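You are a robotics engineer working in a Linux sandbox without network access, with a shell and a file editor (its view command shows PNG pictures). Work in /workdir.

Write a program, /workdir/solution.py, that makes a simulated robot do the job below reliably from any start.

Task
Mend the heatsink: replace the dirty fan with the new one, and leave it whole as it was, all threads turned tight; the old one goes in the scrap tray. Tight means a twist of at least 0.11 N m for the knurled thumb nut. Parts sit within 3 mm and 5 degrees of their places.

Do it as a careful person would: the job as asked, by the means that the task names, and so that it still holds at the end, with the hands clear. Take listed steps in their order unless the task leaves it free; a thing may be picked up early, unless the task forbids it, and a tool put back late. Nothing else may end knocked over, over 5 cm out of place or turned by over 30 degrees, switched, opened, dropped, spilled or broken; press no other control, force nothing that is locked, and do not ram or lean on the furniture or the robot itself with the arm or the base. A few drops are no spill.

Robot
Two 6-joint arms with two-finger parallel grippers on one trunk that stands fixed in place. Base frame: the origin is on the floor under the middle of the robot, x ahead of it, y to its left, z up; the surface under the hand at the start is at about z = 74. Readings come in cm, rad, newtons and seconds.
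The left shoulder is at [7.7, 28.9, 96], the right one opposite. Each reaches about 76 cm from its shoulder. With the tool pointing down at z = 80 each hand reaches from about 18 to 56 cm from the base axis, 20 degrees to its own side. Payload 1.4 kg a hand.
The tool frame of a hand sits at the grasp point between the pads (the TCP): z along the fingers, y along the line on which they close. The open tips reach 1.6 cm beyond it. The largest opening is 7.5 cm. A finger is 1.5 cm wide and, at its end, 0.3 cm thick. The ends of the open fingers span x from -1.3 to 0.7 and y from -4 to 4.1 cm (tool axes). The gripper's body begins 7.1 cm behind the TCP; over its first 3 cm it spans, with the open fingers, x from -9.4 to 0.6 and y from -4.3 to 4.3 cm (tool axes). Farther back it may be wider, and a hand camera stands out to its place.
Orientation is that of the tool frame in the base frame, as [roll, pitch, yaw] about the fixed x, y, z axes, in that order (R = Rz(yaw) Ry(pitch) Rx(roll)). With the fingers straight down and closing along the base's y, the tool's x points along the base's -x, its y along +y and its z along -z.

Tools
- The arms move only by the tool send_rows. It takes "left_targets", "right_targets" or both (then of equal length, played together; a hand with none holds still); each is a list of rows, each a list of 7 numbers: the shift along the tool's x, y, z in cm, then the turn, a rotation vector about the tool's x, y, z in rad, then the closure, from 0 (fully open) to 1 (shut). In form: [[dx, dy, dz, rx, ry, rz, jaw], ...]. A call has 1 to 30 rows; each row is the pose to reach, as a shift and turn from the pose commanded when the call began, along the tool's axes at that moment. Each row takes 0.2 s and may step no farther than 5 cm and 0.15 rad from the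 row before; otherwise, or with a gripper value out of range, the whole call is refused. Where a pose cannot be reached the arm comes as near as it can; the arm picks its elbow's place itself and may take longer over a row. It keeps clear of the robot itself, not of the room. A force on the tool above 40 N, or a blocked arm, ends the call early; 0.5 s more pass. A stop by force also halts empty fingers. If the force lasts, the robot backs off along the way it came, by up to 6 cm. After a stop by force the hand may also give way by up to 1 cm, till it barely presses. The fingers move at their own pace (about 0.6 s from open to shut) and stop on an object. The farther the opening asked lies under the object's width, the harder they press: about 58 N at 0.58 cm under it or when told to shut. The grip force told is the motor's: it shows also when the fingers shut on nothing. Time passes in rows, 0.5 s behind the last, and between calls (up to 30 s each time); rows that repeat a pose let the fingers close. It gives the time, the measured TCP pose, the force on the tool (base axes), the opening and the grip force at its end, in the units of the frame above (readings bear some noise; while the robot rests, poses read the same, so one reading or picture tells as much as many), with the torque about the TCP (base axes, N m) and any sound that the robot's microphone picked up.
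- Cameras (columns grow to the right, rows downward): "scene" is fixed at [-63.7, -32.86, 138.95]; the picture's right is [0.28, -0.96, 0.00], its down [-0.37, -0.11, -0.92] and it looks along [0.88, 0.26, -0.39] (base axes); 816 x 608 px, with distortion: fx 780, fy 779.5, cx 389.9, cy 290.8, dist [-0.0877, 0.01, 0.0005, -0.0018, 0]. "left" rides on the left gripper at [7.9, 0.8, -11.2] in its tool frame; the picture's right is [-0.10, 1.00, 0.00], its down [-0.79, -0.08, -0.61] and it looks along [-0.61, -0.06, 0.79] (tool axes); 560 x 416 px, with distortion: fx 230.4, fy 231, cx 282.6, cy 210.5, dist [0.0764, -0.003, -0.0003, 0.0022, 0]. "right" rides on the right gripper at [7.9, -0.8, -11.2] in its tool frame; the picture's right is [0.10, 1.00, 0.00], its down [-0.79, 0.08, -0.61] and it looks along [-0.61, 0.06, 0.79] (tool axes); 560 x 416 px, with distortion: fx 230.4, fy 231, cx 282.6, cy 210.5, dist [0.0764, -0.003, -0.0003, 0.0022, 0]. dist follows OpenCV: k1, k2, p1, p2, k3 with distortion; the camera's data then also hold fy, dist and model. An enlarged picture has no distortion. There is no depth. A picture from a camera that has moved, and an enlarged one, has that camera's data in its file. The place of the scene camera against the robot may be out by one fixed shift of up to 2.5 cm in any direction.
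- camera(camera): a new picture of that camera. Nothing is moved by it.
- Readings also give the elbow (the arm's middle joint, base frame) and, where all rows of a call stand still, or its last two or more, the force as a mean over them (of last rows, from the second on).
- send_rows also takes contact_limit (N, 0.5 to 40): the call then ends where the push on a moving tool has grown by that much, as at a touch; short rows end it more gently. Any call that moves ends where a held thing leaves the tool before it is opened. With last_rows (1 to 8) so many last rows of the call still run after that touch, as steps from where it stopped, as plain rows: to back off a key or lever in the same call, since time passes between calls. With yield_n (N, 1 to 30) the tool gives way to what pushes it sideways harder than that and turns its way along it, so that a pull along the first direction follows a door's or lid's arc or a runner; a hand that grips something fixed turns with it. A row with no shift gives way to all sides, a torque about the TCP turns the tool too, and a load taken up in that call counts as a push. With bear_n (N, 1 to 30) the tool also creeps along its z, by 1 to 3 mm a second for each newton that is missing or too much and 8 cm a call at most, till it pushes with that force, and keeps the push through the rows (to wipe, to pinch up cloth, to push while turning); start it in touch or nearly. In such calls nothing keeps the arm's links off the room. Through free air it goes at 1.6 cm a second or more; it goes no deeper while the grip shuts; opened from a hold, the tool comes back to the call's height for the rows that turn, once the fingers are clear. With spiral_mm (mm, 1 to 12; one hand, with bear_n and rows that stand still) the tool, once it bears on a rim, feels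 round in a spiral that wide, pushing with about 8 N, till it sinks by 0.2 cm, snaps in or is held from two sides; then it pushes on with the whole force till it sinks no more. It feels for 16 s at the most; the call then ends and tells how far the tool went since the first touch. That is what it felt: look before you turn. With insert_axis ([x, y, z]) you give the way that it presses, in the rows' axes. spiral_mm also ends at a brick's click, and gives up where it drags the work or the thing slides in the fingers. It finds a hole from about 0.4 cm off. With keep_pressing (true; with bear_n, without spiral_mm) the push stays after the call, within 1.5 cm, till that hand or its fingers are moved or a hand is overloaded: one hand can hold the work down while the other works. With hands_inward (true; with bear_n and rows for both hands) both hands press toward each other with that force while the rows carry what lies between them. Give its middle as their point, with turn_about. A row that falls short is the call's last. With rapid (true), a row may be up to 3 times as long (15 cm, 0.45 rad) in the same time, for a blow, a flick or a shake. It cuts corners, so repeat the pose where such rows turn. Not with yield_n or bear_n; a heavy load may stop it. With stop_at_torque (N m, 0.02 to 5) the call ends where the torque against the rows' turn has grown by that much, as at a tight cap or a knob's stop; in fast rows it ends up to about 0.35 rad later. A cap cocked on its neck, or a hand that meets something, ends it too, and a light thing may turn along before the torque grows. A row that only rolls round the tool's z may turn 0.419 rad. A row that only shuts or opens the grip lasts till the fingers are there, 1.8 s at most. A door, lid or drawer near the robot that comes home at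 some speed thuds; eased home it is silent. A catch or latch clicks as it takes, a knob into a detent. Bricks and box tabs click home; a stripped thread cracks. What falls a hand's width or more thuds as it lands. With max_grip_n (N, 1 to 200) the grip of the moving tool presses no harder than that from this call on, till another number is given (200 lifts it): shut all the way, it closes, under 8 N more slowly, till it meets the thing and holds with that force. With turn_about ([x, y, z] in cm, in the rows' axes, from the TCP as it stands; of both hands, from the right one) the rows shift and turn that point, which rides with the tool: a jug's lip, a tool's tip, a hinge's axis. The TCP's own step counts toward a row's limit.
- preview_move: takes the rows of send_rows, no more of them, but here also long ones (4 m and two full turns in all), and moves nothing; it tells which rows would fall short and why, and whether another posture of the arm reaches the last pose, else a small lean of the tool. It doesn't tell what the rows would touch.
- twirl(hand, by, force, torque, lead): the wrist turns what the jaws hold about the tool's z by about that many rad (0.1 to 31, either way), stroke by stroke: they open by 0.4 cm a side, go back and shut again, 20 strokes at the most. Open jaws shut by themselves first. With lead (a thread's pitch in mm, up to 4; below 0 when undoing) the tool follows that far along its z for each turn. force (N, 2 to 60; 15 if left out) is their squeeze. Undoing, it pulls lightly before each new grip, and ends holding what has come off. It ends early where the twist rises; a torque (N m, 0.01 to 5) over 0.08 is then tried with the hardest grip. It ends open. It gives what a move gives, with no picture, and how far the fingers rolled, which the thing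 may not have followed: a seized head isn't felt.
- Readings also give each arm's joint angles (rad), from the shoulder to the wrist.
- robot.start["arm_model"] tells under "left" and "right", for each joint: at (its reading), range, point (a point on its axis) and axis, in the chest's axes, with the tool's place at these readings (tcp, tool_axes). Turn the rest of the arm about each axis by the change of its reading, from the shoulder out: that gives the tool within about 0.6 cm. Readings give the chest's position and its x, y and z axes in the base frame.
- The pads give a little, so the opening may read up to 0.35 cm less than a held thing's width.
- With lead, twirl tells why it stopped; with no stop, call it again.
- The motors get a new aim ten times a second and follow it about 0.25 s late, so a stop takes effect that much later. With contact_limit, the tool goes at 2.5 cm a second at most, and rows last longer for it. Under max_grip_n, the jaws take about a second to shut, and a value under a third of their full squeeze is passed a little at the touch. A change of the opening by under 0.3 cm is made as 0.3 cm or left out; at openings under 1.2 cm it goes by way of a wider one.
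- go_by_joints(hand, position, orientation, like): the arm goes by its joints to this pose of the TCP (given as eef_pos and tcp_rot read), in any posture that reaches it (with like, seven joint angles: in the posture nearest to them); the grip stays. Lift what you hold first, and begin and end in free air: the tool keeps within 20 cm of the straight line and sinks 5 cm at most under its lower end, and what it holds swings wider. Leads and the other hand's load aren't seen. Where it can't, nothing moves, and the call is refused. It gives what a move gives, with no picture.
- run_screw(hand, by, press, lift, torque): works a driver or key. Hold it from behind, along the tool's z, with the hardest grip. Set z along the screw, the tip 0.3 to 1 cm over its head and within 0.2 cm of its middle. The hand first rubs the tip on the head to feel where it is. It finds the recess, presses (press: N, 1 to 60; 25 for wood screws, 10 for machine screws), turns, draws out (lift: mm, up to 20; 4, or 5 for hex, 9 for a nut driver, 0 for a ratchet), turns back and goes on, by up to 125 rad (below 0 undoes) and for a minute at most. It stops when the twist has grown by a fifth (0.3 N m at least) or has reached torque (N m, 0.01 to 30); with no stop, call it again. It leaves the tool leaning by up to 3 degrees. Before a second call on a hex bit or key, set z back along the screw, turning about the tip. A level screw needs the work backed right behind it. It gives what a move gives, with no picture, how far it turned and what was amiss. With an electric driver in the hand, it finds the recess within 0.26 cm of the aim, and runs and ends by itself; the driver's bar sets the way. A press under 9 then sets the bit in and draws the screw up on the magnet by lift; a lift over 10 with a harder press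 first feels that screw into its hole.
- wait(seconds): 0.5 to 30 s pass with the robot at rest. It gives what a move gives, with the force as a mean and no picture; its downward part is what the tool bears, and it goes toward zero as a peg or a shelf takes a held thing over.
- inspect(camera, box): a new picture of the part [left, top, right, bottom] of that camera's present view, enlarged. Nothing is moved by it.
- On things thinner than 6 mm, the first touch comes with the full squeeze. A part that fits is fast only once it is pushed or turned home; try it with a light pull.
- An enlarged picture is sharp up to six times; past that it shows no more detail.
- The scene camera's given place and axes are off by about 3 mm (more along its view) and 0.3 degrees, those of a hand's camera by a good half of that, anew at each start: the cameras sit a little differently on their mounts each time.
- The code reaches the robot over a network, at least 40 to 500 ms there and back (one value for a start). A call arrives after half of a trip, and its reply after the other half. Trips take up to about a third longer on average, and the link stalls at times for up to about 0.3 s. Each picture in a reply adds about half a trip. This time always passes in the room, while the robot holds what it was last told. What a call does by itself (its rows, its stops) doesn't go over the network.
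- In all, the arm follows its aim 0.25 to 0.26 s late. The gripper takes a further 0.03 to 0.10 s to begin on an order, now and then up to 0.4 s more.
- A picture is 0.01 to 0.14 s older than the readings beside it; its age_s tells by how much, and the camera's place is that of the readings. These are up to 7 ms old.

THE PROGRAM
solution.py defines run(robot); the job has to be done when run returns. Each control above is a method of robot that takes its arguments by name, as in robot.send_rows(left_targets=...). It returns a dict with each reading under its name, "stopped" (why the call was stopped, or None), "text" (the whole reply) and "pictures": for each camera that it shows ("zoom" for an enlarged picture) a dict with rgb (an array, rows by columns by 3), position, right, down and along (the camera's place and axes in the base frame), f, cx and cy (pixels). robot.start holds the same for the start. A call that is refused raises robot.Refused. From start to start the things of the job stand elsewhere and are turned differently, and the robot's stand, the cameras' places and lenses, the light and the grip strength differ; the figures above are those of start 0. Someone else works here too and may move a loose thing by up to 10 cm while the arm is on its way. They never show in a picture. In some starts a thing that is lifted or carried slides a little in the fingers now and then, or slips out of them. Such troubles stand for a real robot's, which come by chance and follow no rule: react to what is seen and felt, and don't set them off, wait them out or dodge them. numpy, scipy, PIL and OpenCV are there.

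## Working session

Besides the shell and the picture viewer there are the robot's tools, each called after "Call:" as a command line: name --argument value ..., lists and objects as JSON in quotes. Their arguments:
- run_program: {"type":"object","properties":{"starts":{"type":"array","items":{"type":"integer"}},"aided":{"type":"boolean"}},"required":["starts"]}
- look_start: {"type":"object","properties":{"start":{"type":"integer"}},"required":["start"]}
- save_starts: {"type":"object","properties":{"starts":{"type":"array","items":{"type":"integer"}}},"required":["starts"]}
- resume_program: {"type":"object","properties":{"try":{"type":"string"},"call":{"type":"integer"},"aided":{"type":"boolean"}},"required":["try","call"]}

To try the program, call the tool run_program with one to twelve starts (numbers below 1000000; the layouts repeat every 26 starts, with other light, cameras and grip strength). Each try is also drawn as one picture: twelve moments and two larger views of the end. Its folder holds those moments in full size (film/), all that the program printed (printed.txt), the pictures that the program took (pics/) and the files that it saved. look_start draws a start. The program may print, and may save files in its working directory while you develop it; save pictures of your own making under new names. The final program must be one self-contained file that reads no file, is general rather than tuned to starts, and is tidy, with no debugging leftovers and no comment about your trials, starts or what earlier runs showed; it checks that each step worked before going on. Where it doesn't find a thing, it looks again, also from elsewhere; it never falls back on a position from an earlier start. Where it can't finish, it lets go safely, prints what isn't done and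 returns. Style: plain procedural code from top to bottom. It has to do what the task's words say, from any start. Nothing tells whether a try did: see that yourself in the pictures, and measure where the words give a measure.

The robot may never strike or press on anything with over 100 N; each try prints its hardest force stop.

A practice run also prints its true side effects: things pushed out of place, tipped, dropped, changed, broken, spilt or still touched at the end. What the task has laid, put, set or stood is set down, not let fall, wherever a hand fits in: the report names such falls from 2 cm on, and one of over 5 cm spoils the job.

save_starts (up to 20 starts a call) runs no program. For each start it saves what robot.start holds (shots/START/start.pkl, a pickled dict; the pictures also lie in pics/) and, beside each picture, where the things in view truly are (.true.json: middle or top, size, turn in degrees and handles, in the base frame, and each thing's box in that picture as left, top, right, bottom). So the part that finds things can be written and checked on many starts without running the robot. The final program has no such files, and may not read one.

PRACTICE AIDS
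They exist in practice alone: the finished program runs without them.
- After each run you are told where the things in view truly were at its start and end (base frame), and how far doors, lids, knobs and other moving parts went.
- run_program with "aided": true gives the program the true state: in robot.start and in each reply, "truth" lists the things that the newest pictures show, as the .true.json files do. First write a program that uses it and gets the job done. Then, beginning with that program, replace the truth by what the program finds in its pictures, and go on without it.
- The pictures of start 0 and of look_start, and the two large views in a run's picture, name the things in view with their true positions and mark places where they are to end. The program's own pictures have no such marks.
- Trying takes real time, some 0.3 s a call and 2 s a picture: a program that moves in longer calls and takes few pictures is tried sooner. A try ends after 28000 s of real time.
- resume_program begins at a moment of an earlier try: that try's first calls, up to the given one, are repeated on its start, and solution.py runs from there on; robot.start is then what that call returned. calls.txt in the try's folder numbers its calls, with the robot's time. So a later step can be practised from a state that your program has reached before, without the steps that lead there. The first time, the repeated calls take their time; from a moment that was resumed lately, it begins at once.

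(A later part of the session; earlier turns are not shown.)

```bash
cd /workdir && cat src/e_look.py src/h_job.py src/z_dev.py
```

```text
# ---------------------------------------------------------------- looking

ENOUGH = {'sink': 0.8, 'rest': 0.75, 'tray': 0.7, 'new fan': 0.6, 'dirty fan': 0.6, 'filter': 0.55,
          'guard': 0.58, 'nut': 0.45}
NUT_SLACK = (0.5, 0.5, 0.1, 0.005, 0.005, 0.15)
# The left hand's x, y, turn and tilt for looks over the table; the right hand mirrors them.
SURVEY_VIEWS = (((34, 10, -20, 20), (32, 13, -40, 0), (32, 13, 40, 0)),
                ((30, 13, 0, 0), (28, 25, 0, 0), (36, 2, 0, 8), (42, 20, 0, 25)),
                ((26, 2, -80, 0), (26, 2, 80, 0), (44, 0, -30, 20)))
FINGER_SOLIDS = ([(-4.1, 0, -2.65), (-1.75, -0.12, 0.1), (-0.45, -0.14, 1.4), (0.85, -0.1, 1.55),
                  (0.85, 0.25, 1.55), (0.85, 0.75, -1.4), (-4.1, 0.9, -2.65)],
                 [(0.85, 0.75, -1.4), (0.85, 2.1, -4.7), (0.85, 0, -1.4), (-4.1, 0, -2.65), (-6.3, 0, -4.7),
                  (-9.4, 0, -7.1), (-9.4, 3, -7.1), (0.85, 2.6, -7.1)])


def develop(arm, picture, bare=False):
    """The picture with the camera's true pose and, unless bare, the hand and its load masked."""
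    tool = where(arm)
    picture = dict(picture, camera=tool @ arm['mount'] @ inv(arm['given']) @ inv(arm['read']) @ camera_pose(picture))
    solids = [app(tool, (np.array(P) + [0, arm['opening'] / 2, 0]) * [1, s, 1]) for P in FINGER_SOLIDS for s in (-1, 1)]
    solids.append(app(tool, corners(5.3, 9, -5.5, -13) + [-5.3, 0, 0]))
    if arm['load']:
        solids.append(solid(arm['load'], tool @ arm['held'], 0.25))
    return cover(picture, [] if bare else solids)


def snap(arm, points=None):
    """A picture of the hand's camera, enlarged round the points if any are given.
    An arm that is nearly stretched needs time to stop swinging."""
    if arm['joints'][2] < 0.75:
        call('wait', seconds=0.8)
    if points is None:
        return call('camera', camera=arm['name'])['pictures'][arm['name']]
    uv = project(dict(arm['lens'], camera=where(arm) @ arm['mount']), points)
    size = np.array(arm['lens']['rgb'].shape[1::-1])
    low = np.clip(uv.min(0), 0, size - 40)
    box = np.r_[low, np.clip(uv.max(0), low + 40, size)].astype(int).tolist()
    return call('inspect', camera=arm['name'], box=box)['pictures']['zoom']


def calibrate_mount(arm):
    """Finds how the camera sits on the hand from the outline of the fingers."""
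    tool = where(arm)
    picture = develop(arm, snap(arm, app(tool, corners(3, arm['opening'] / 2 + 2, 2, -4))), bare=True)
    seen, share, _ = fit(picture, tool, lambda _: finger_outline(arm['opening']),
                         (0.4, 0.4, 0.4, 0.006, 0.006, 0.006), (12, 9, 6, 4, 3, 2, 1.5))
    if share > 0.6:
        arm['mount'] = inv(seen) @ tool @ arm['mount']
    return share > 0.75


def stack_outline(eye):
    """The plate, with few points on its shadowy near edges, and whatever is uppermost on the studs."""
    plate = sink_outline(eye)
    layers = ('guard', 'filter', 'dirty fan', 'new fan')
    top = next((name for name in layers if name in S['things'] and seated(name)), None)
    if top:
        upper = OUTLINE[top](eye - [0, 0, SEAT[top]])
        upper[:, 2] += SEAT[top]
    else:
        upper = np.vstack([line((x, y, 6.3), (x, y, 9.6), (1, 0, 0), 0, 30, 0.2) for x, y in STUDS.values()])
    return np.vstack([plate[plate[:, 2] > 0.5], plate[plate[:, 2] < 0.5][::5], upper])


def sink_in(arm, raw, radius=0):
    """The heatsink's pose and the fit's information in a picture, or None."""
    picture, sink, spread = develop(arm, raw), place_of('sink'), np.array([1, 1, 1, 0.03, 0.03, 0.05])
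    for wide in (False, True) if radius else (False,):
        rough, share, _ = (detect(picture, 'sink', turned(sink, 'sink', 18), radius, 2 * spread) if wide
                           else fit(picture, sink, sink_outline, spread))
        plain = share >= ENOUGH['sink']
        level = fit(picture, pose(rz(yaw_of(rough)), rough[:3, 3]), sink_outline, spread * [1, 1, 1, 0.01, 0.01, 1])[0]
        fits = [fit(picture, start, stack_outline, 0.4 * spread, (12, 10, 8, 6, 4, 3, 2, 1.5)[first:])
                for start in ((level, rough) if plain else (sink, level, rough)) for first in (0, 4)]
        seen, whole, information = max(fits, key=lambda result: result[1])
        DBG['sink'], DBG['stack'] = share, whole
        if whole > (0.3 if plain else 0.6):
            return seen, information
    return None


def snap_sink(arm):
    sink = place_of('sink')
    return snap(arm, np.vstack([solid('sink', sink, 1.0), app(sink, corners(3.3, 3.3, 11.8))]))


def see_sink(arm):
    """Brings the arm's errors and the heatsink's place up to date. The hand must not touch anything."""
    before, raw = place_of('sink'), snap_sink(arm)
    sight = sink_in(arm, raw, 4)
    if sight is None:
        S['things']['sink']['sure'] = False
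        raise RuntimeError('the heatsink is not where it was')
    learn(arm, *sight)
    if arm['trained'] and norm(diff(place_of('sink'), before) * [1, 1, 0, 0, 0, 5]) > 0.6:
        raise RuntimeError('the heatsink has moved')
    return raw


def remember(name, T, mounted=False):
    S['things'][name] = dict(pose=inv(place_of('sink')) @ T if mounted else T, mounted=mounted, sure=True)


def sight_of(arm, name, expected, spread, radius, raw=None, bare=False):
    """The thing's pose near the expected one, or None."""
    kind = kind_of(name)
    picture = develop(arm, raw or snap(arm, solid(name, expected, 1.0 + 0.4 * radius)), bare)
    if kind == 'nut':
        picture = shrunk(picture, min(1, 22 * norm(picture['camera'][:3, 3] - expected[:3, 3]) / picture['f']))
        spread = spread if lies(expected) else (*spread[:5], 0.001)
    if kind in ('rest', 'tray'):
        picture = cover(picture, [solid(other, place_of(other), 0.3)
                                  for other in ('guard', 'filter', 'dirty fan', 'sink') if other in S['things']])
    seen, share, _ = fit(picture, expected, OUTLINE[kind], spread)
    if share < ENOUGH[kind] + 0.15:
        seen, share, _ = max((seen, share, None), detect(picture, kind, turned(expected, kind, 12), radius, spread),
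                             key=lambda result: result[1])
    S.update(picture=picture, share=share)
    DBG['sight'] = (picture, seen, share)
    faint = (behind_shelf(picture['camera'][:3, 3], solid(name, expected, 1.0)).any()
             or kind == 'nut' and lean_of(expected) > 135)
    return seen if share >= ENOUGH[kind] * (0.75 if faint else 1) and has_tint(picture, seen, kind) else None


def hub_label(T, radius):
    """The writing on the hub of the fan at T, from the last picture, in the fan's own axes."""
    steps = np.arange(-radius, radius, 0.025)
    grid = np.stack(np.meshgrid(steps, steps, [2.44]), -1)[:, :, 0]
    grey = sample(S['picture']['rgb'].astype(np.float32).mean(2), project(S['picture'], app(T, grid)))
    inside = np.hypot(grid[..., 0], grid[..., 1]) < 0.95
    return inside * (cv2.GaussianBlur(grey, (0, 0), 1) - cv2.GaussianBlur(grey, (0, 0), 3))


def locate(arm, name):
    """Looks at a thing from close by and notes its pose; raises RuntimeError if it has left its place.
    One that the shelf hides from here is taken to lie where it was last seen."""
    thing, expected = S['things'][name], place_of(name)
    slack = {'nut': NUT_SLACK, 'rest': (0.5, 0.5, 0.2, 0.002, 0.002, 0.03),
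             'tray': (0.5, 0.5, 0.2, 0.002, 0.002, 0.03)}.get(kind_of(name), (0.5, 0.5, 0.4, 0.03, 0.03, 0.1))
    seen = sight_of(arm, name, expected, slack, 2.5)
    if seen is None:
        thing['sure'] = False
        if behind_shelf(S['picture']['camera'][:3, 3], expected[None, :3, 3]).all():
            return expected
        arm['barred'] += [] if thing['mounted'] else [arm['command']]
        raise RuntimeError('the %s is not where it was' % name)
    if name == 'dirty fan' and thing['mounted']:
        S['label'] = hub_label(seen, 0.9)
    remember(name, seen, thing['mounted'])
    return seen


def check_hold(arm, raw=None):
    """Measures how the load lies in the fingers now, if it stands out from its background."""
    name, tool = arm['load'], where(arm)
    if not holds(arm, name):
        raise RuntimeError('the %s has left the fingers' % name)
    slack = (0.3, 0.3, 0.1, 0.01, 0.01, 0.001) if kind_of(name) == 'nut' else (0.3, 0.3, 0.3, 0.1, 0.1, 0.1)
    raw, best = raw or snap(arm, solid(name, tool @ arm['held'], 1.4)), (0, arm['held'])
    for pitch in (0,) if kind_of(name) == 'nut' else (0, -10, 10, -20, 20, -30, 30):
        expected = tool @ pose(rotv([0, rad(pitch), 0])) @ arm['held']
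        seen = sight_of(arm, name, expected, slack, 1.5 if pitch else 1.0, raw, bare=True)
        if seen is not None and S['share'] > best[0] + 0.05:
            best = S['share'], inv(tool) @ seen
        if best[0] > ENOUGH[kind_of(name)] + 0.08:
            break
    arm['held'] = best[1]


def use(arm):
    """Learns an arm's errors round the heatsink before it first works."""
    if arm['trained']:
        return
    for turn, distance, tilt in ((0, 14, 0), (-65, 12, 0), (65, 12, 0), (0, 12, 24)):
        point = app(place_of('sink'), (0, 0, 3))
        views = [pinch(point, bearing(arm, point) + k * turn, t) @ pose(p=(0, 0, -distance))
                 for k in (1, 0.5) for t in range(tilt, 41, 8)]
        view = next((T for T in views if effort(arm, T, 7.5) < 3), None)
        if view is not None:
            travel(arm, view, 7.5)
            see_sink(arm)
    arm['trained'] = True


def pick_out(arm, raw, names):
    """Notes those of the big things that show in a wide picture."""
    for name in names:
        picture = develop(arm, raw)
        if name != 'sink':
            sink = place_of('sink')
            picture = cover(picture, [solid('sink', sink, 0.3), app(sink, corners(3.5, 3.5, 11.3))])
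        spread = (2.0 if name == 'sink' else 0.6) * np.array([1, 1, 1, 0.03, 0.03, 0.2])
        guesses = [turned(pose(p=MAP_MIDDLE + (0, 0, z)), name) for z in ((-2, 2) if name == 'sink' else (0,))]
        seen, share, _ = max((detect(picture, name, group, MAP_RADIUS, spread) for group in guesses),
                             key=lambda result: result[1])
        if share > ENOUGH[name] + 0.1 and part_in_view(picture, seen, name) > (0.75 if name == 'sink' else 0.6):
            remember(name, pose(rz(yaw_of(seen)), (*seen[:2, 3], TABLE)))


def chart_table(arm, raw):
    """Adds to the map of bare table what this picture shows of it: smooth, bright and joined to the heatsink."""
    image, in_view = from_above(develop(arm, raw), MAP_MIDDLE, MAP_RADIUS, MAP_CELL)
    level = np.log(image + 25)
    slope = np.hypot(cv2.Sobel(level, cv2.CV_32F, 1, 0), cv2.Sobel(level, cv2.CV_32F, 0, 1)).max(2) / 8
    local = abs(app(inv(place_of('sink')), MAP_PLACES))
    ring = in_view & (abs(np.maximum(local[..., 0] - 8, local[..., 1] - 6.5) - 2) < 1)
    if ring.any():
        bright = image.mean(2) > 0.6 * np.percentile(image.mean(2)[ring], 75)
        patches = cv2.connectedComponents(np.uint8(in_view & bright & (slope < 0.035)), connectivity=4)[1]
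        S['bare'] |= np.isin(patches, patches[ring & (patches > 0)])


def uncovered(names, margin):
    """The cells of the map that lie farther than margin from these things."""
    return np.all([(abs(app(inv(place_of(name)), MAP_PLACES))[..., :2] > np.add(SIZE[kind_of(name)][:2], margin)).any(2)
                   for name in names], 0)


def chart_clutter():
    """Takes whatever stands beyond the bare table, and is not known, to rise steeply from its foot."""
    bare = cv2.morphologyEx(np.uint8(S['bare']), cv2.MORPH_OPEN, np.ones((7, 7))) > 0
    strange = np.maximum.accumulate(bare) & ~bare & uncovered(('sink', 'rest', 'tray', 'new fan'), 3)
    S['clutter'] = 3 * MAP_CELL * cv2.distanceTransform(np.uint8(strange), cv2.DIST_L2, 5)


def survey(names):
    """Looks over the table with both hands, from as many places as it takes to find the things."""
    for views in SURVEY_VIEWS:
        for side, arm in ((1, S['left']), (-1, S['right'])):
            for x, y, yaw, tilt in views:
                missing = [name for name in names if not S['things'].get(name, {}).get('sure')]
                if not missing and arm['looks'] > 2:
                    break
                travel(arm, pinch(np.array([x, side * y, TABLE + 23]), side * yaw, tilt), None if arm['load'] else 7.5)
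                arm['looks'] += 1
                if not arm['gauged'] and not arm['trained']:
                    arm['gauged'] = calibrate_mount(arm)
                raw = snap(arm)
                if 'sink' in missing:
                    pick_out(arm, raw, ['sink'])
                    S['doubt'][-3:, -3:] += 9 * np.eye(3)
                sight = S['things'].get('sink', {}).get('sure') and sink_in(arm, raw, 8)
                if sight:
                    learn(arm, *sight)
                    chart_table(arm, raw)
                    pick_out(arm, raw, [name for name in missing if name != 'sink'])
    missing = [name for name in names if not S['things'].get(name, {}).get('sure')]
    if missing:
        raise RuntimeError('not found: ' + ', '.join(missing))


# ---------------------------------------------------------------- the job

def recover():
    """After a mishap: notes a load that has gone, opens empty hands, and takes the hands back and up a little."""
    call('wait', seconds=0.5)
    for arm in (S[hand] for hand in HANDS):
        name = arm['load']
        if name and not holds(arm, name):
            remember(name, where(arm) @ arm['held'])
            S['things'][name]['sure'], arm['load'] = False, None
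        if not arm['load'] and arm['width'] == 0:
            jaws(arm, min(7.5, arm['opening'] + 2))
        if arm['way_back']:
            send(arm, [arm['way_back'].pop()], 0.6)
        if where(arm)[2, 3] < TABLE + 15:
            lift(arm)


def attempt(step, *arguments):
    S['left']['barred'], S['right']['barred'] = [], []
    for tries in range(10):
        S['tries'] = tries
        try:
            if tries:
                recover()
            return step(*arguments)
        except RuntimeError as trouble:
            if tries == 9 or 'nowhere' in str(trouble) and tries > 1:
                raise
            DBG['mishap']()
            print('Trying again:', trouble)


def note_stack():
    for name in ('dirty fan', 'filter', 'guard', *STUDS):
        S['things'][name] = dict(pose=pose(p=(*STUDS.get(name, (0, 0)), SEAT[kind_of(name)])), mounted=True, sure=True)
    survey(['sink', 'rest', 'tray', 'new fan'])
    chart_clutter()


def withdraw(arm):
    """Sets down whatever the hand still holds and takes the hand out of the way."""
    try:
        attempt(recover)
        if arm['load']:
            attempt(stand, arm['load'])
        attempt(park, arm)
    except (RuntimeError, S['robot'].Refused) as trouble:
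        print('The %s hand could not withdraw: %s.' % (arm['name'], trouble))


def run(robot):
    setup(robot)
    steps = [('find the things', note_stack),
             ('take off the first nut', take_off_nut, 'first nut'),
             ('take off the second nut', take_off_nut, 'second nut'),
             ('lay the guard aside', set_aside, 'guard', (0, 4, 1.0)),
             ('lay the filter aside', set_aside, 'filter', (0, -4, 1.2)),
             ('scrap the dirty fan', scrap, 'dirty fan'),
             ('mount the new fan', mount, 'new fan'),
             ('mount the filter', mount, 'filter'),
             ('mount the guard', mount, 'guard'),
             ('tighten the first nut', put_on_nut, 'first nut'),
             ('tighten the second nut', put_on_nut, 'second nut')]
    del steps[:DBG.get('skip', 0)]
    try:
        while steps:
            DBG['step'](steps[0][0])
            attempt(*steps[0][1:])
            steps.pop(0)
    except (RuntimeError, robot.Refused) as trouble:
        print('Giving up: %s. Not done: %s.' % (trouble, ', '.join(step[0] for step in steps)))
    for hand in HANDS:
        withdraw(S[hand])


# dev hooks
import pickle,traceback,time
np.set_printoptions(precision=2,suppress=True,linewidth=200)
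LOG=[]; NOTES=[]; T0=time.time()
def say(*a): NOTES.append(f"[{len(LOG)}] "+' '.join(f'{x:.2f}' if isinstance(x,float) else str(x) for x in a))
_call=call
def call(control,**kw):
    r=_call(control,**kw); LOG.append(dict(name=control,kw=kw,r={k:v for k,v in r.items() if k not in ('pictures','text')},cmd={h:S[h]['command'] for h in HANDS})); return r
def _small(p): return dict({k:v for k,v in p.items() if k not in('rgb','free')},jpg=cv2.imencode('.jpg',p['rgb'],[1,96])[1],free=cv2.imencode('.png',np.uint8(p['free']))[1])
_sight_of=sight_of
def sight_of(arm,name,expected,*a,**k):
    r=_sight_of(arm,name,expected,*a,**k); p,T,sh=DBG['sight']
    LOG[-1].setdefault('sights',[]).append(dict(pic=_small(p),name=name,T=T,share=sh,expected=expected,tool=where(arm)))
    if r is None or not ('nut' in name and S['things'][name]['mounted']): say('  sight',name,'held' if arm['load']==name else '',float(sh),diff(T,expected)*[10,10,10,57,57,57])
    return r
_sink_in=sink_in
def sink_in(arm,raw,*a):
    r=_sink_in(arm,raw,*a)
    if r is None or DBG['sink']<.85: say('  sink share',DBG['sink'],DBG['stack'])
    LOG[-1].setdefault('sights',[]).append(dict(pic=_small(develop(arm,raw)),name='sink',T=r[0] if r else place_of('sink'),share=DBG['sink'],stack=DBG.get('stack'),E=stack_outline(app(inv(place_of('sink')),(where(arm)@arm['mount'])[:3,3])).astype(np.float16)))
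    return r
_learn=learn
def learn(arm,*a):
    _learn(arm,*a); m,s=DBG['learn']
    if s>15 or not arm['trained']: say('  learn',arm['name'],m*[10,10,10,57,57,57],float(s))
_choose=plan_for
def plan_for(name,base,goals):
    try: return _choose(name,base,goals)
    finally:
        p=DBG['plan']
        if len(p)>1:
            T=on_base(base,p[3])@p[2]; say('  plan',name,float(p[0]),p[1]['name'],'tilt',int(180-lean_of(p[2])),'turn',int(heading(p[1],T)-bearing(p[1],T[:3,3])),'goal',p[3][:3,3],int(yaw_of(p[3])))
DBG['mishap']=lambda: say('MISHAP',traceback.format_exc().strip().split('\n')[-1][14:150],'@',' '.join(f.name for f in traceback.extract_tb(__import__('sys').exc_info()[2])[1:]))
def _hunt(name,p,T,sh):
    say('  hunt',name,float(sh),T[:3,3],int(lean_of(T))); LOG[-1].setdefault('sights',[]).append(dict(pic=_small(p),name=name,T=T,share=sh))
DBG['hunt']=_hunt
def _step(t):
    S['nstep']=S.get('nstep',0)+1
    say('STEP',t,int(time.time()-T0),LOG[-1]['r'].get('clock') if LOG else 0)
    pickle.dump({k:v for k,v in S.items() if k not in('robot','picture')},open('ck%d.pkl'%len(LOG),'wb'))
DBG['step']=_step
DBG['peck']=lambda part,goal: say('  peck',(part[:3,3]-[*goal[:2,3],STUD_TIP])*10,diff(part,goal)[3:]*57,'hover',DBG['hover'][:3]*10)
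DBG['stroke']=lambda rise: say('  stroke',DBG['rise']*10,DBG['sight'][2],min(S['left']['twist'],S['right']['twist']),max(S['left']['twist'],S['right']['twist']))
DBG['grasp']=lambda d: say('  grasp',d[:3]*10)
DBG['label']=lambda s: say('  label',np.array(s))
DBG['lift']=lambda g: say('  lift',float(g))
DBG['twist']=lambda i,t: say('  twist',float(i),np.array(t))
DBG['pass']=lambda c,part,grasp,giver: say('  pass',float(c),giver['name'],'lean',int(lean_of(part)),'grasp',grasp[:3,3],'giver',inv(giver['held'])[:3,3])
_setup=setup
def setup(robot):
    if 'RESUME' not in globals(): return _setup(robot)
    import base64,zlib
    S.update(pickle.loads(zlib.decompress(base64.b64decode(RESUME[0]))),robot=robot); LOG.extend({'r':{}} for _ in range(RESUME[1])); DBG['skip']=S['nstep']-1; S['nstep']-=1
_run=run
def run(robot):
    t0=time.time()
    try: _run(robot)
    except Exception as e: say('CRASH',traceback.format_exc()[-900:]); print('CRASH',repr(e))
    finally:
        say('END',time.time()-t0,time.process_time())
        open('notes.txt','w').write('\n'.join(NOTES)+'\n'); pickle.dump(dict(start=robot.start,log=LOG),open('log.pkl','wb'))
```

```bash
cd /workdir && cat src/f_parts.py
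```

```text
# ---------------------------------------------------------------- carrying parts

STUDS = {'first nut': (2.5, 2.5), 'second nut': (-2.5, -2.5)}
STUD_TIP = 9.8
SEAT = {'dirty fan': 5.8, 'new fan': 5.8, 'filter': 8.3, 'guard': 9.0, 'nut': 9.15}
# How high above a part's foot the fingers end, how wide they open for it, what they read on it,
# and by how much they may miss that height.
GRASP = {'dirty fan': (0.9, 7.5, 5.96, 0.5), 'new fan': (0.9, 7.5, 5.96, 0.5), 'filter': (0.33, 7.5, 5.96, 0.22),
         'guard': (0.27, 7.5, 5.57, 0.35), 'nut': (1.05, 3.6, 1.66, 0.35)}
NUT_TILT = 13
MEETING, STAND_OFF = (37, 0, TABLE + 32), pose(p=(0, 0, -6))


def holder(name):
    return next((S[hand] for hand in HANDS if S[hand]['load'] == name), None)


def holds(arm, name):
    eyelets = 0.35 if name == 'guard' and not stands(place_of(name)) else 0
    return -0.25 < arm['opening'] - GRASP[kind_of(name)][2] < 0.25 + eyelets


def on_base(base, T):
    return T if base is None else place_of(base) @ T


def grasps_on_fallen_nut(resting):
    """The two slanted grasps with which a hand can tip the nut a quarter turn toward standing and,
    at a higher cost, those with which it can only carry it."""
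    grips = ([(0, (0.65, 0, 0.45), 0, -37), (0, (0.25, 0, 0.3), 180, 51)] if lies(resting) else
             [(0, (0.6, 0, 0.25), 0, -38), (0, (0.2, 0, 0.25), 180, 52)])
    grips += [(7 + abs(tilt) / 30, (0, 0, 0.3), side, tilt) for side in (0, 180) for tilt in (0, 22, -22)]
    return [(cost, inv(resting) @ pinch(np.array(point), side, tilt)) for cost, point, side, tilt in grips]


def grasps_on(name):
    """The tool's poses on a part, each with a cost. Close to the shelf, a fan may be taken off its middle.
    A guard that has tipped over is taken by two of its eyelets."""
    kind, T = kind_of(name), place_of(name)
    if stands(T):
        return [(abs(tilt - 10) / 15 + 3 * abs(x), pinch(rz(side) @ (x, 0, GRASP[kind][0]), side, tilt))
                for tilt in ((NUT_TILT, 0, 26, -20) if kind == 'nut' else (8, 0, 16, 24, 31, 37, -10, -22, -28, -34))
                for side in range(0, 360, 45 if kind == 'nut' else 90)
                for x in ((0, -2, 2, -2.8, 2.8) if 'fan' in kind and T[0, 3] < 24 else (0,))]
    if kind == 'nut':
        return grasps_on_fallen_nut(LYING if lies(T) else HEAD_DOWN)
    offsets, height = {'guard': ((-2.5, 2.5), 0.25), 'filter': ((0, -2, 2), 0.2)}.get(kind, ((0, -2, 2), 1.2))
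    grips = ([(tipped(kind, 180), rz(side) @ (x, 0, height), side) for side in SQUARE for x in offsets]
             + [(tipped(kind, 90, a), np.array([0, 0, 4.3]), side) for a in SQUARE
                for side in ((0, 180) if name == 'dirty fan' else (0,))])
    grasps = [(norm(point[:2]), inv(resting) @ pinch(point, side, tilt))
              for resting, point, side in grips for tilt in (8, 24, 38, -8, -24, -38)]
    return [(cost + 5 * (1 + (T @ grasp)[2, 2]), grasp) for cost, grasp in grasps]


def plan_for(name, base, goals):
    """The least cost, with its arm, its pose on the part and its goal. Goals are (extra cost, pose on base)."""
    kind, arm = kind_of(name), holder(name)
    width, off_studs = GRASP[kind][1], STUD_TIP + 1.2 - SEAT[kind]
    if arm:
        grasps = [(0, arm, inv(arm['held']))]
    else:
        part, mounted = place_of(name), S['things'][name]['mounted']
        skip, rise = (('sink',), off_studs) if mounted else ((name, ground(part[:3, 3], ('rest', 'tray'))[0]), 3.5)
        grasps = [(cost + 0.5 * (not S[hand]['trained']) + effort(S[hand], part @ grasp, width, skip, rise),
                   S[hand], grasp) for hand in HANDS for cost, grasp in grasps_on(name)]
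    plan = (100,)
    for cost, arm, grasp in sorted(grasps, key=lambda item: item[0]):
        for extra, goal in goals:
            if cost + extra < plan[0]:
                rise = off_studs if base == 'sink' else 3.0
                there = effort(arm, on_base(base, goal) @ grasp, width, (name, base), rise)
                plan = min(plan, (cost + extra + there, arm, grasp, goal), key=lambda item: item[0])
    DBG['plan'] = plan
    return plan


def choose(name, base, goals):
    plan = plan_for(name, base, goals)
    if plan[0] >= 100:
        S['things'][name]['sure'] = bool(holder(name))
        raise RuntimeError('no arm can take the %s there' % name)
    return plan[1:]


def fetch(name, base, goals):
    """Gets the part into a hand that can take it to one of the goals; gives the arm and the goal."""
    if holder(name):
        arm, _, goal = choose(name, base, goals)
        return arm, goal
    kind = kind_of(name)
    for _ in range(4):
        arm, grasp, goal = choose(name, base, goals)
        use(arm)
        planned, mounted = place_of(name), S['things'][name]['mounted']
        travel(arm, before_shelf(arm, over(planned @ grasp, 3.5)), GRASP[kind][1])
        if mounted:
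            see_sink(arm)
        if norm(diff(locate(arm, name), planned) * [1, 1, 1, 6, 6, 6]) < 1.5:
            break
    move(arm, before_shelf(arm, over(place_of(name) @ grasp, 0.6), False))
    if mounted:
        see_sink(arm)
    part = locate(arm, name)
    move(arm, part @ grasp, 0.2)
    settle(arm, part @ grasp, 0.06 if mounted else 0.1)
    send(arm, [up(arm['command'], diff(arm['read'], arm['command'])[2])])
    jaws(arm, 0, 25)
    DBG['grasp'](diff(where(arm), part @ grasp))
    if not holds(arm, name) or abs(diff(where(arm), part @ grasp)[2]) > GRASP[kind][3]:
        arm['barred'].append(arm['command'])
        S['things'][name]['sure'] &= bool(mounted or holds(arm, name))
        raise RuntimeError('the fingers did not close well on the %s' % name)
    arm.update(load=name, held=inv(where(arm)) @ part)
    arm['held'][1, 3] = 0
    move(arm, before_shelf(arm, up(part @ grasp, STUD_TIP + 1.2 - SEAT[kind] if mounted else 2.5)), 0.25)
    remember(name, where(arm) @ arm['held'])
    if mounted:
        see_sink(arm)
    return arm, goal


def let_go(arm, T, mounted=False):
    """Opens the fingers on the load, which rests at T, and lifts the hand clear."""
    name = arm['load']
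    if not holds(arm, name):
        raise RuntimeError('the %s has left the fingers' % name)
    jaws(arm, GRASP[kind_of(name)][1])
    arm['load'] = None
    remember(name, T, mounted)
    lift(arm)


def lay(name, base, goals):
    """Sets a part down at one of the goals and sees that it lies there."""
    just_seen = base is None or not S['things'][base]['sure']
    find(name)
    find(base)
    arm, goal = fetch(name, base, goals)
    travel(arm, up(on_base(base, goal) @ inv(arm['held']), 3.0))
    if not just_seen:
        planned = place_of(base)
        if norm(diff(locate(arm, base), planned)[:2]) > 1.5:
            raise RuntimeError('the %s has moved' % base)
    check_hold(arm)
    target = on_base(base, goal)
    press = 0.8 if 'nut' in name and stands(target) else 0.4
    move(arm, up(target @ inv(arm['held']), -press), 0.25)
    let_go(arm, target)
    seen = locate(arm, name)
    if norm(diff(seen, target)[:2]) > 2 or abs(lean_of(seen) - lean_of(target)) > 10:
        raise RuntimeError('the %s does not lie well' % name)


def load_on_sink(arm):
    """The pose of the load in the heatsink's frame, by sight alone: it holds while the load touches."""
    sight = sink_in(arm, snap_sink(arm))
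    if kind_of(arm['load']) != 'nut':
        check_hold(arm)
    return inv(sight[0] if sight else place_of('sink')) @ where(arm) @ arm['held']


def thread_on(arm, goal, depth, entered):
    """Lowers the load onto the studs' tips and rubs it toward its place until it goes on by entered cm."""
    def tool(height):
        return place_of('sink') @ up(goal, STUD_TIP + height - goal[2, 3]) @ inv(arm['held'])

    travel(arm, tool(1.2))
    for _ in range(5):
        see_sink(arm)
        check_hold(arm)
        move(arm, tool(0.3), 0.2)
        see_sink(arm)
        settle(arm, tool(0.25), 0.07)
        DBG['hover'] = diff(where(arm), tool(0.25))
        send(arm, [up(arm['command'], -0.25 - depth)], 0.15)
        for radius in (0.08, 0.12, 0.16, 0.2, None):
            part = load_on_sink(arm)
            DBG['peck'](part, goal)
            miss = diff(place_of('sink') @ goal, place_of('sink') @ part) * [1, 1, 0, 0, 0, 1]
            if part[2, 3] < STUD_TIP - entered and lean_of(part) < 3 and norm(miss[:2]) < 0.25:
                return
            if radius is None or norm(miss[:2]) > 0.4 or lean_of(part) > 3:
                break
            centre = shift(arm['command'], 0.8 * miss)
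            send(arm, [shift(centre, np.r_[rz(a) @ (radius, 0, 0), 0, 0, 0]) for a in range(0, 420, 60)] + [centre])
        move(arm, tool(1.2), 0.3)
    raise RuntimeError('the %s does not go onto the studs' % arm['load'])


def seated(name):
    T = S['things'][name]['pose']
    return (S['things'][name]['mounted'] and norm(T[:2, 3]) < 0.2 and abs(T[2, 3] - SEAT[name]) < 0.2
            and lean_of(T) < 3 and abs(wrap(yaw_of(T), 90)) < 3)


def read_hub(name):
    """Finds which way round a fan lies, by matching the writing on its hub with that of the old fan."""
    arm = look_at(place_of(name)[:3, 3], 9)
    if arm:
        seen = locate(arm, name)
        DBG['label']([cv2.matchTemplate(hub_label(seen @ spin(a), 1.05), S['label'], cv2.TM_CCOEFF_NORMED).max() for a in (0, 90, 180, 270)])
        likeness = [cv2.matchTemplate(hub_label(seen @ spin(a), 1.05), S['label'], cv2.TM_CCOEFF_NORMED).max()
                    for a in SQUARE]
        S['things'][name]['pose'] = S['things'][name]['pose'] @ spin(SQUARE[np.argmax(likeness)])


def needs_new_grip(name):
    return holder(name) and S['tries'] in (2, 5, 8)


def lay_ready(name):
    lay(name, None, [(cost + abs(yaw_of(inv(place_of('sink')) @ T)) / 15, T) for cost, T in free_places(name)])


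def mount(name):
    """Puts a part onto the studs the way round that it belongs, by way of the table if the wrist
    cannot turn it so far at once, and sees that it sits."""
    find('sink')
    find_upright(name)
    if not holder(name) and place_of(name)[0, 3] < S['shelf'] + 3:
        lay_ready(name)
    if name == 'new fan' and not holder(name):
        read_hub(name)
    goals = [(20 * (a != 0), pose(rz(a), (0, 0, SEAT[name]))) for a in SQUARE]
    if needs_new_grip(name) or plan_for(name, 'sink', goals)[0] >= 100:
        lay_ready(name)
    arm, goal = fetch(name, 'sink', goals)
    while abs(yaw_of(goal)) > 1 and S['detours'].count(name) < 2:
        S['detours'].append(name)
        lay_ready(name)
        arm, goal = fetch(name, 'sink', goals)
    thread_on(arm, goal, 0.7, 0.3)
    move(arm, place_of('sink') @ up(goal, -0.4) @ inv(arm['held']), 0.25)
    part = load_on_sink(arm)
    DBG['peck'](part, goal)
    if part[2, 3] > SEAT[name] + 0.3:
        raise RuntimeError('the %s sticks on the studs' % name)
    let_go(arm, place_of('sink') @ goal, mounted=True)
    see_sink(arm)
    locate(arm, name)
    if not seated(name):
        raise RuntimeError('the %s does not sit flat' % name)


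def free_places(name, arm=None):
    """Goals on bare table, with room round them, well within reach of the arm that is to lay the part."""
    bare = S['bare'] & (S['clutter'] == 0)
    for other, thing in S['things'].items():
        if other != name and not thing['mounted'] and not holder(other):
            bare &= uncovered([other], 1.4 if 'nut' in other else 0)
    room = cv2.distanceTransform(np.uint8(bare), cv2.DIST_L2, 5) * MAP_CELL - SIZE[kind_of(name)][0]
    x, y = MAP_PLACES[..., 0], MAP_PLACES[..., 1]
    arms = [arm or holder(name) or S[hand] for hand in HANDS]
    reach = np.min([np.hypot(x - a, y - b) for a, b, _ in (each['model']['point'][0] for each in arms)], 0)
    cost = (0.5 * np.maximum(0, 7 - room) + 2 * np.maximum(0, 3 - room) + 50 * (room < 1)
            + 0.1 * np.hypot(x - 36, y) + np.maximum(0, 27 - x) + 0.7 * np.maximum(0, reach - 44))
    places = []
    for _ in range(20):
        best = np.unravel_index(cost.argmin(), cost.shape)
        places.append((cost[best], MAP_PLACES[best]))
        cost[np.linalg.norm(MAP_PLACES - MAP_PLACES[best], axis=2) < 3.5] = 1000
    return [(extra - places[0][0], pose(rz(a), place)) for extra, place in places for a in range(0, 360, 45)]


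def stand_nut(name):
    """Stands a nut on the table. One that has fallen over is tipped up by quarter turns, and is
    first laid elsewhere or pointed another way if no hand can tip it where it is."""
    def next_grasp(T):
        best = 100
        for cost, grasp in grasps_on_fallen_nut(LYING):
            if cost < best:
                best = min(best, *(cost + effort(S[hand], T @ grasp, 3.6, (name,), 3.5) for hand in HANDS))
        return best

    def plan_from(T):
        remember(name, T)
        return plan_for(name, None, goals)[0]

    for _ in range(5):
        now, places = place_of(name), free_places(name)
        goals = places + [(cost + 10 + next_grasp(T @ LYING), T @ LYING) for cost, T in places[:80] if not stands(now)]
        if not stands(now) and not lies(now):
            goals += [(cost + 20, T @ HEAD_DOWN) for cost, T in places[:80] if norm(diff(T, now)[:2]) > 3]
            if not holder(name):
                remember(name, min((now @ spin(a) for a in range(0, 360, 30)), key=plan_from))
        lay(name, None, goals)
        if stands(place_of(name)):
            return
    raise RuntimeError('the %s cannot be stood up' % name)


def plan_pass(name, giver, taker):
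    """A pose of the part in the air, and a grasp from its upper side with which the taker can lay it on the table."""
    def meeting(arm, T):
        return effort(arm, T, 7.5) + effort(arm, T @ STAND_OFF, 7.5)

    def crowding(grasp):
        A, B, radii = app(inv(giver['held']), HAND_BALLS[:, None, :3]), app(grasp, HAND_BALLS[:, :3]), HAND_BALLS[:, 3]
        return 10 * max(0, 1.5 - (np.linalg.norm(A - B, axis=2) - radii - radii[:, None]).min())

    places, grasps = free_places(name, taker), []
    for tilt in (8, -10, 24, 35):
        low = pinch(np.array([0, 0, 0.2]), 0, tilt)
        laying = min(cost + effort(taker, T @ low, 7.5, (name,), 3) for cost, T in places)
        for x in (0,) if name == 'guard' else (0, -1.5, 1.5):
            grips = [pinch(rz(side) @ (x, 0, 0.7 if 'fan' in name else -0.4), side, tilt) for side in SQUARE]
            grasps += [(laying / 3 + 2 * abs(x) + crowding(grasp), grasp) for grasp in grips]
    toward = 90 if taker['name'] == 'left' else -90
    parts = [pose(rz(toward + turn) @ rotv([0, rad(lean), 0]) @ rz(a), MEETING)
             for turn in (0, -25, 25) for lean in (20, 45, 70, 90, 110, 135) for a in range(0, 360, 45)]
    offers, plan = [(meeting(giver, part @ inv(giver['held'])), part) for part in parts], (100,)
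    for giving, part in sorted(offers, key=lambda item: item[0]):
        for extra, grasp in grasps:
            if giving + extra < plan[0]:
                plan = min(plan, (giving + extra + meeting(taker, part @ grasp), part, grasp), key=lambda item: item[0])
    if plan[0] >= 100:
        raise RuntimeError('the %s cannot be passed on' % name)
    DBG['pass'](*plan, giver)
    return plan[1:]


def hand_over(name):
    """Turns a part over by passing it to the other hand."""
    giver = holder(name)
    taker = other_arm(giver)
    part, grasp = plan_pass(name, giver, taker)
    park(taker)
    jaws(taker, 7.5)
    park(giver)
    glide(giver, part @ inv(giver['held']))
    part = where(giver) @ giver['held']
    glide(taker, part @ grasp @ STAND_OFF)
    move(taker, part @ grasp)
    settle(taker, part @ grasp, 0.15)
    jaws(taker, 0, 25)
    passed = holds(taker, name)
    empty, full = (giver, taker) if passed else (taker, giver)
    jaws(empty, 7.5)
    empty['load'] = None
    full.update(load=name, held=inv(where(full)) @ part)
    move(empty, where(empty) @ STAND_OFF)
    park(empty)
    park(full)
    if not passed:
        raise RuntimeError('the other hand has missed the %s' % name)


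def stand(name):
    """Sets a part down on the table the right way up."""
    if kind_of(name) == 'nut':
        return stand_nut(name)
    if not holder(name):
        use(S['left'])
        use(S['right'])
        fetch(name, None, [(0, up(place_of(name), 8))])
    if holder(name)['held'][2, 2] > -0.7 and plan_for(name, None, free_places(name))[0] >= 30:
        hand_over(name)
    lay(name, None, [(cost, T if 'fan' in name else up(T, 0.6)) for cost, T in free_places(name)])


def find_upright(name):
    find(name)
    if not stands(place_of(name)):
        stand(name)


def set_aside(name, place):
    """Lays a part on the parts rest or, if it has fallen and cannot go there at once, on the table."""
    goals = [(0, pose(rz(a), place)) for a in SQUARE]
    find(name)
    if stands(place_of(name)) and plan_for(name, 'rest', goals)[0] < 100:
        lay(name, 'rest', goals)
    else:
        stand(name)


def scrap(name):
    """Lays a fan in the scrap tray, flat if it can be done."""
    ways = [(0, np.eye(4)), (2, tipped(name, 180))] + [(20, tipped(name, 90, a)) for a in SQUARE]
    lay(name, 'tray', [(cost, pose(rz(a), (0, 0, 0.4)) @ T) for cost, T in ways for a in SQUARE])


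def ground(place, bases=('sink', 'rest', 'tray')):
    """What a part lies on at this place, and how high above the table."""
    for base in bases:
        if (abs(app(inv(place_of(base)), place))[:2] < SIZE[base][:2]).all():
            return base, {'sink': 1.0, 'rest': 1.1, 'tray': 0.4}[base]
    return None, 0.0


def look_at(spot, distance, turn=0, lean=0):
    """Points a free hand at a spot so that the robot's shelf hides little of it; gives the arm, or None."""
    def cost(arm, extra, T):
        eye = (T @ arm['mount'])[:3, 3]
        hidden = behind_shelf(eye, spot + (0, 0, 2) - np.outer(range(6), (1, 0, 0))).sum()
        return extra + effort(arm, T, 7.5) + (not arm['trained']) + max(0, 24 - eye[0]) / 2 + 3 * hidden

    views = [(S[hand], abs(tilt - lean) / 10 + abs(a - turn) / 20 + 8 * (1 - k),
              pinch(spot, bearing(S[hand], spot) + a, tilt) @ pose(p=(0, 0, -k * distance)))
             for hand in HANDS if not S[hand]['load'] for a in (0, -50, 50, -75, 75, -100, 100)
             for tilt in range(0, 51, 10) for k in ((1, 0.75) if distance > 15 else (1,))]
    arm, _, view = best = min(views, key=lambda item: cost(*item))
    if cost(*best) < 30:
        use(arm)
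        travel(arm, view, 7.5)
        return arm


def search_round(arm, name, spot):
    """The pose of a part that rests within about 11 cm of the spot, or None. Likely places get a closer look."""
    def view(place, radius):
        known = [solid(other, place_of(other), 0.2) for other, thing in S['things'].items()
                 if kind_of(other) in GRASP and thing['sure'] and not holder(other)]
        cooler = [app(place_of('sink'), box) for box in (corners(4.2, 4, 6, 1), corners(6, 2.8, 4.5, 1))]
        raw = snap(arm, place + corners(radius, radius, 2 * SIZE[kind][0]))
        return cover(develop(arm, raw), known + cooler if spot[2] < TABLE + 3 else [])

    def telling(T):
        eye = app(inv(T), picture['camera'][:3, 3])
        return kind == 'nut' or abs(eye[2] - 1) > 0.3 * norm(eye)

    def guesses(place):
        groups = ([T for T in turned(pose(p=place) @ resting, kind) if telling(T)] for resting in restings(kind))
        return [group for group in groups if group]

    kind, places = kind_of(name), []
    slack, count = (NUT_SLACK, 12) if kind == 'nut' else ((1, 1, 1, 0.2, 0.2, 0.2), 3)
    picture = view(spot, 9)
    hints = [fit(picture, T, OUTLINE[kind], slack) for group in guesses(spot)
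             for T in search(picture, group, OUTLINE[kind], SIZE[kind], 12, count)]
    for hint, share, _ in sorted(hints, key=lambda result: -result[1]):
        place = np.r_[solid(name, hint).mean(0)[:2], max(spot[2] - 0.3, TABLE + ground(hint[:3, 3])[1])]
        if share < 0.3 or not telling(hint) or len(places) > 2 or any(norm(place - other) < 2 for other in places):
            continue
        places.append(place)
        close = view(place, SIZE[kind][0] + 2.5)
        seen, share, _ = max((detect(close, kind, group, 2.5, slack, count) for group in guesses(place) + [[hint]]),
                             key=lambda result: result[1] * telling(result[0]))
        DBG['hunt'](name, close, seen, share)
        if (share > (0.7 if kind == 'dirty fan' else 0.55) and telling(seen)
                and solid(name, seen)[:, 2].mean() > spot[2] - 1
                and part_in_view(close, seen, kind) > (0.7 if kind == 'nut' else 0.55)):
            return seen
    return None


def search_stack(name):
    """The pose of a part on the studs or on top of them, or None, and whether it shows plainly."""
    kind, sink = kind_of(name), place_of('sink')
    seat = sink @ pose(rz(yaw_of(inv(sink) @ place_of(name))), (*STUDS.get(name, (0, 0)), SEAT[kind]))
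    arm = look_at(seat[:3, 3] - [0, 0, 4], 9 if kind == 'nut' else 13)
    if not arm:
        return None, False
    see_sink(arm)
    seen = sight_of(arm, name, up(seat, 0.2), *((NUT_SLACK, 0.5) if kind == 'nut' else ((1, 1, 1, 0.2, 0.2, 0.2), 2.5)))
    if seen is not None and seen[2, 3] < seat[2, 3] - 0.35:
        seen = None
    plain = seen is not None and S['share'] > 0.6
    for height in () if plain or kind == 'nut' else (SEAT[kind] + 0.8, STUD_TIP):
        perched = search_round(arm, name, app(sink, (0, 0, height)))
        if perched is not None and solid(name, perched)[:, 2].mean() > seat[2, 3]:
            return perched, True
    return seen, plain


def hunt(name):
    """Looks for a part on the stack, if it was last near there, and then in widening rings on the table.
    A faint sight on the stack counts only if the table shows nothing."""
    last = place_of(name)[:3, 3]
    local = app(inv(place_of('sink')), last)
    on_stack, plain = search_stack(name) if norm(local[:2]) < 8 and local[2] > 5 else (None, False)
    rings = ((0, 1, 0, 0), (0, 1, 100, 0), (0, 1, -100, 0), (0, 1, 50, 20), (0, 1, -50, 20),
             (10, 6, 0, 0), (10, 3, 100, 0), (10, 3, -100, 0), (21, 12, 0, 0))
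    for radius, count, turn, lean in () if plain else rings:
        for k in range(count):
            spot = np.r_[last[:2], TABLE + 0.3] + rz(360 * k / count + turn) @ [radius, 0, 0]
            spot[0] = max(spot[0], S['shelf'] - 2)
            arm = look_at(spot, 16, turn, lean)
            seen = search_round(arm, name, spot) if arm else None
            if seen is not None:
                return remember(name, seen)
    if on_stack is None:
        raise RuntimeError('the %s is nowhere to be seen' % name)
    remember(name, on_stack, mounted=True)


def find(name):
    """Finds a thing again if it has left its place."""
    if name is None or holder(name) or S['things'][name]['sure']:
        return
    if kind_of(name) in GRASP:
        hunt(name)
    else:
        survey([name])
```

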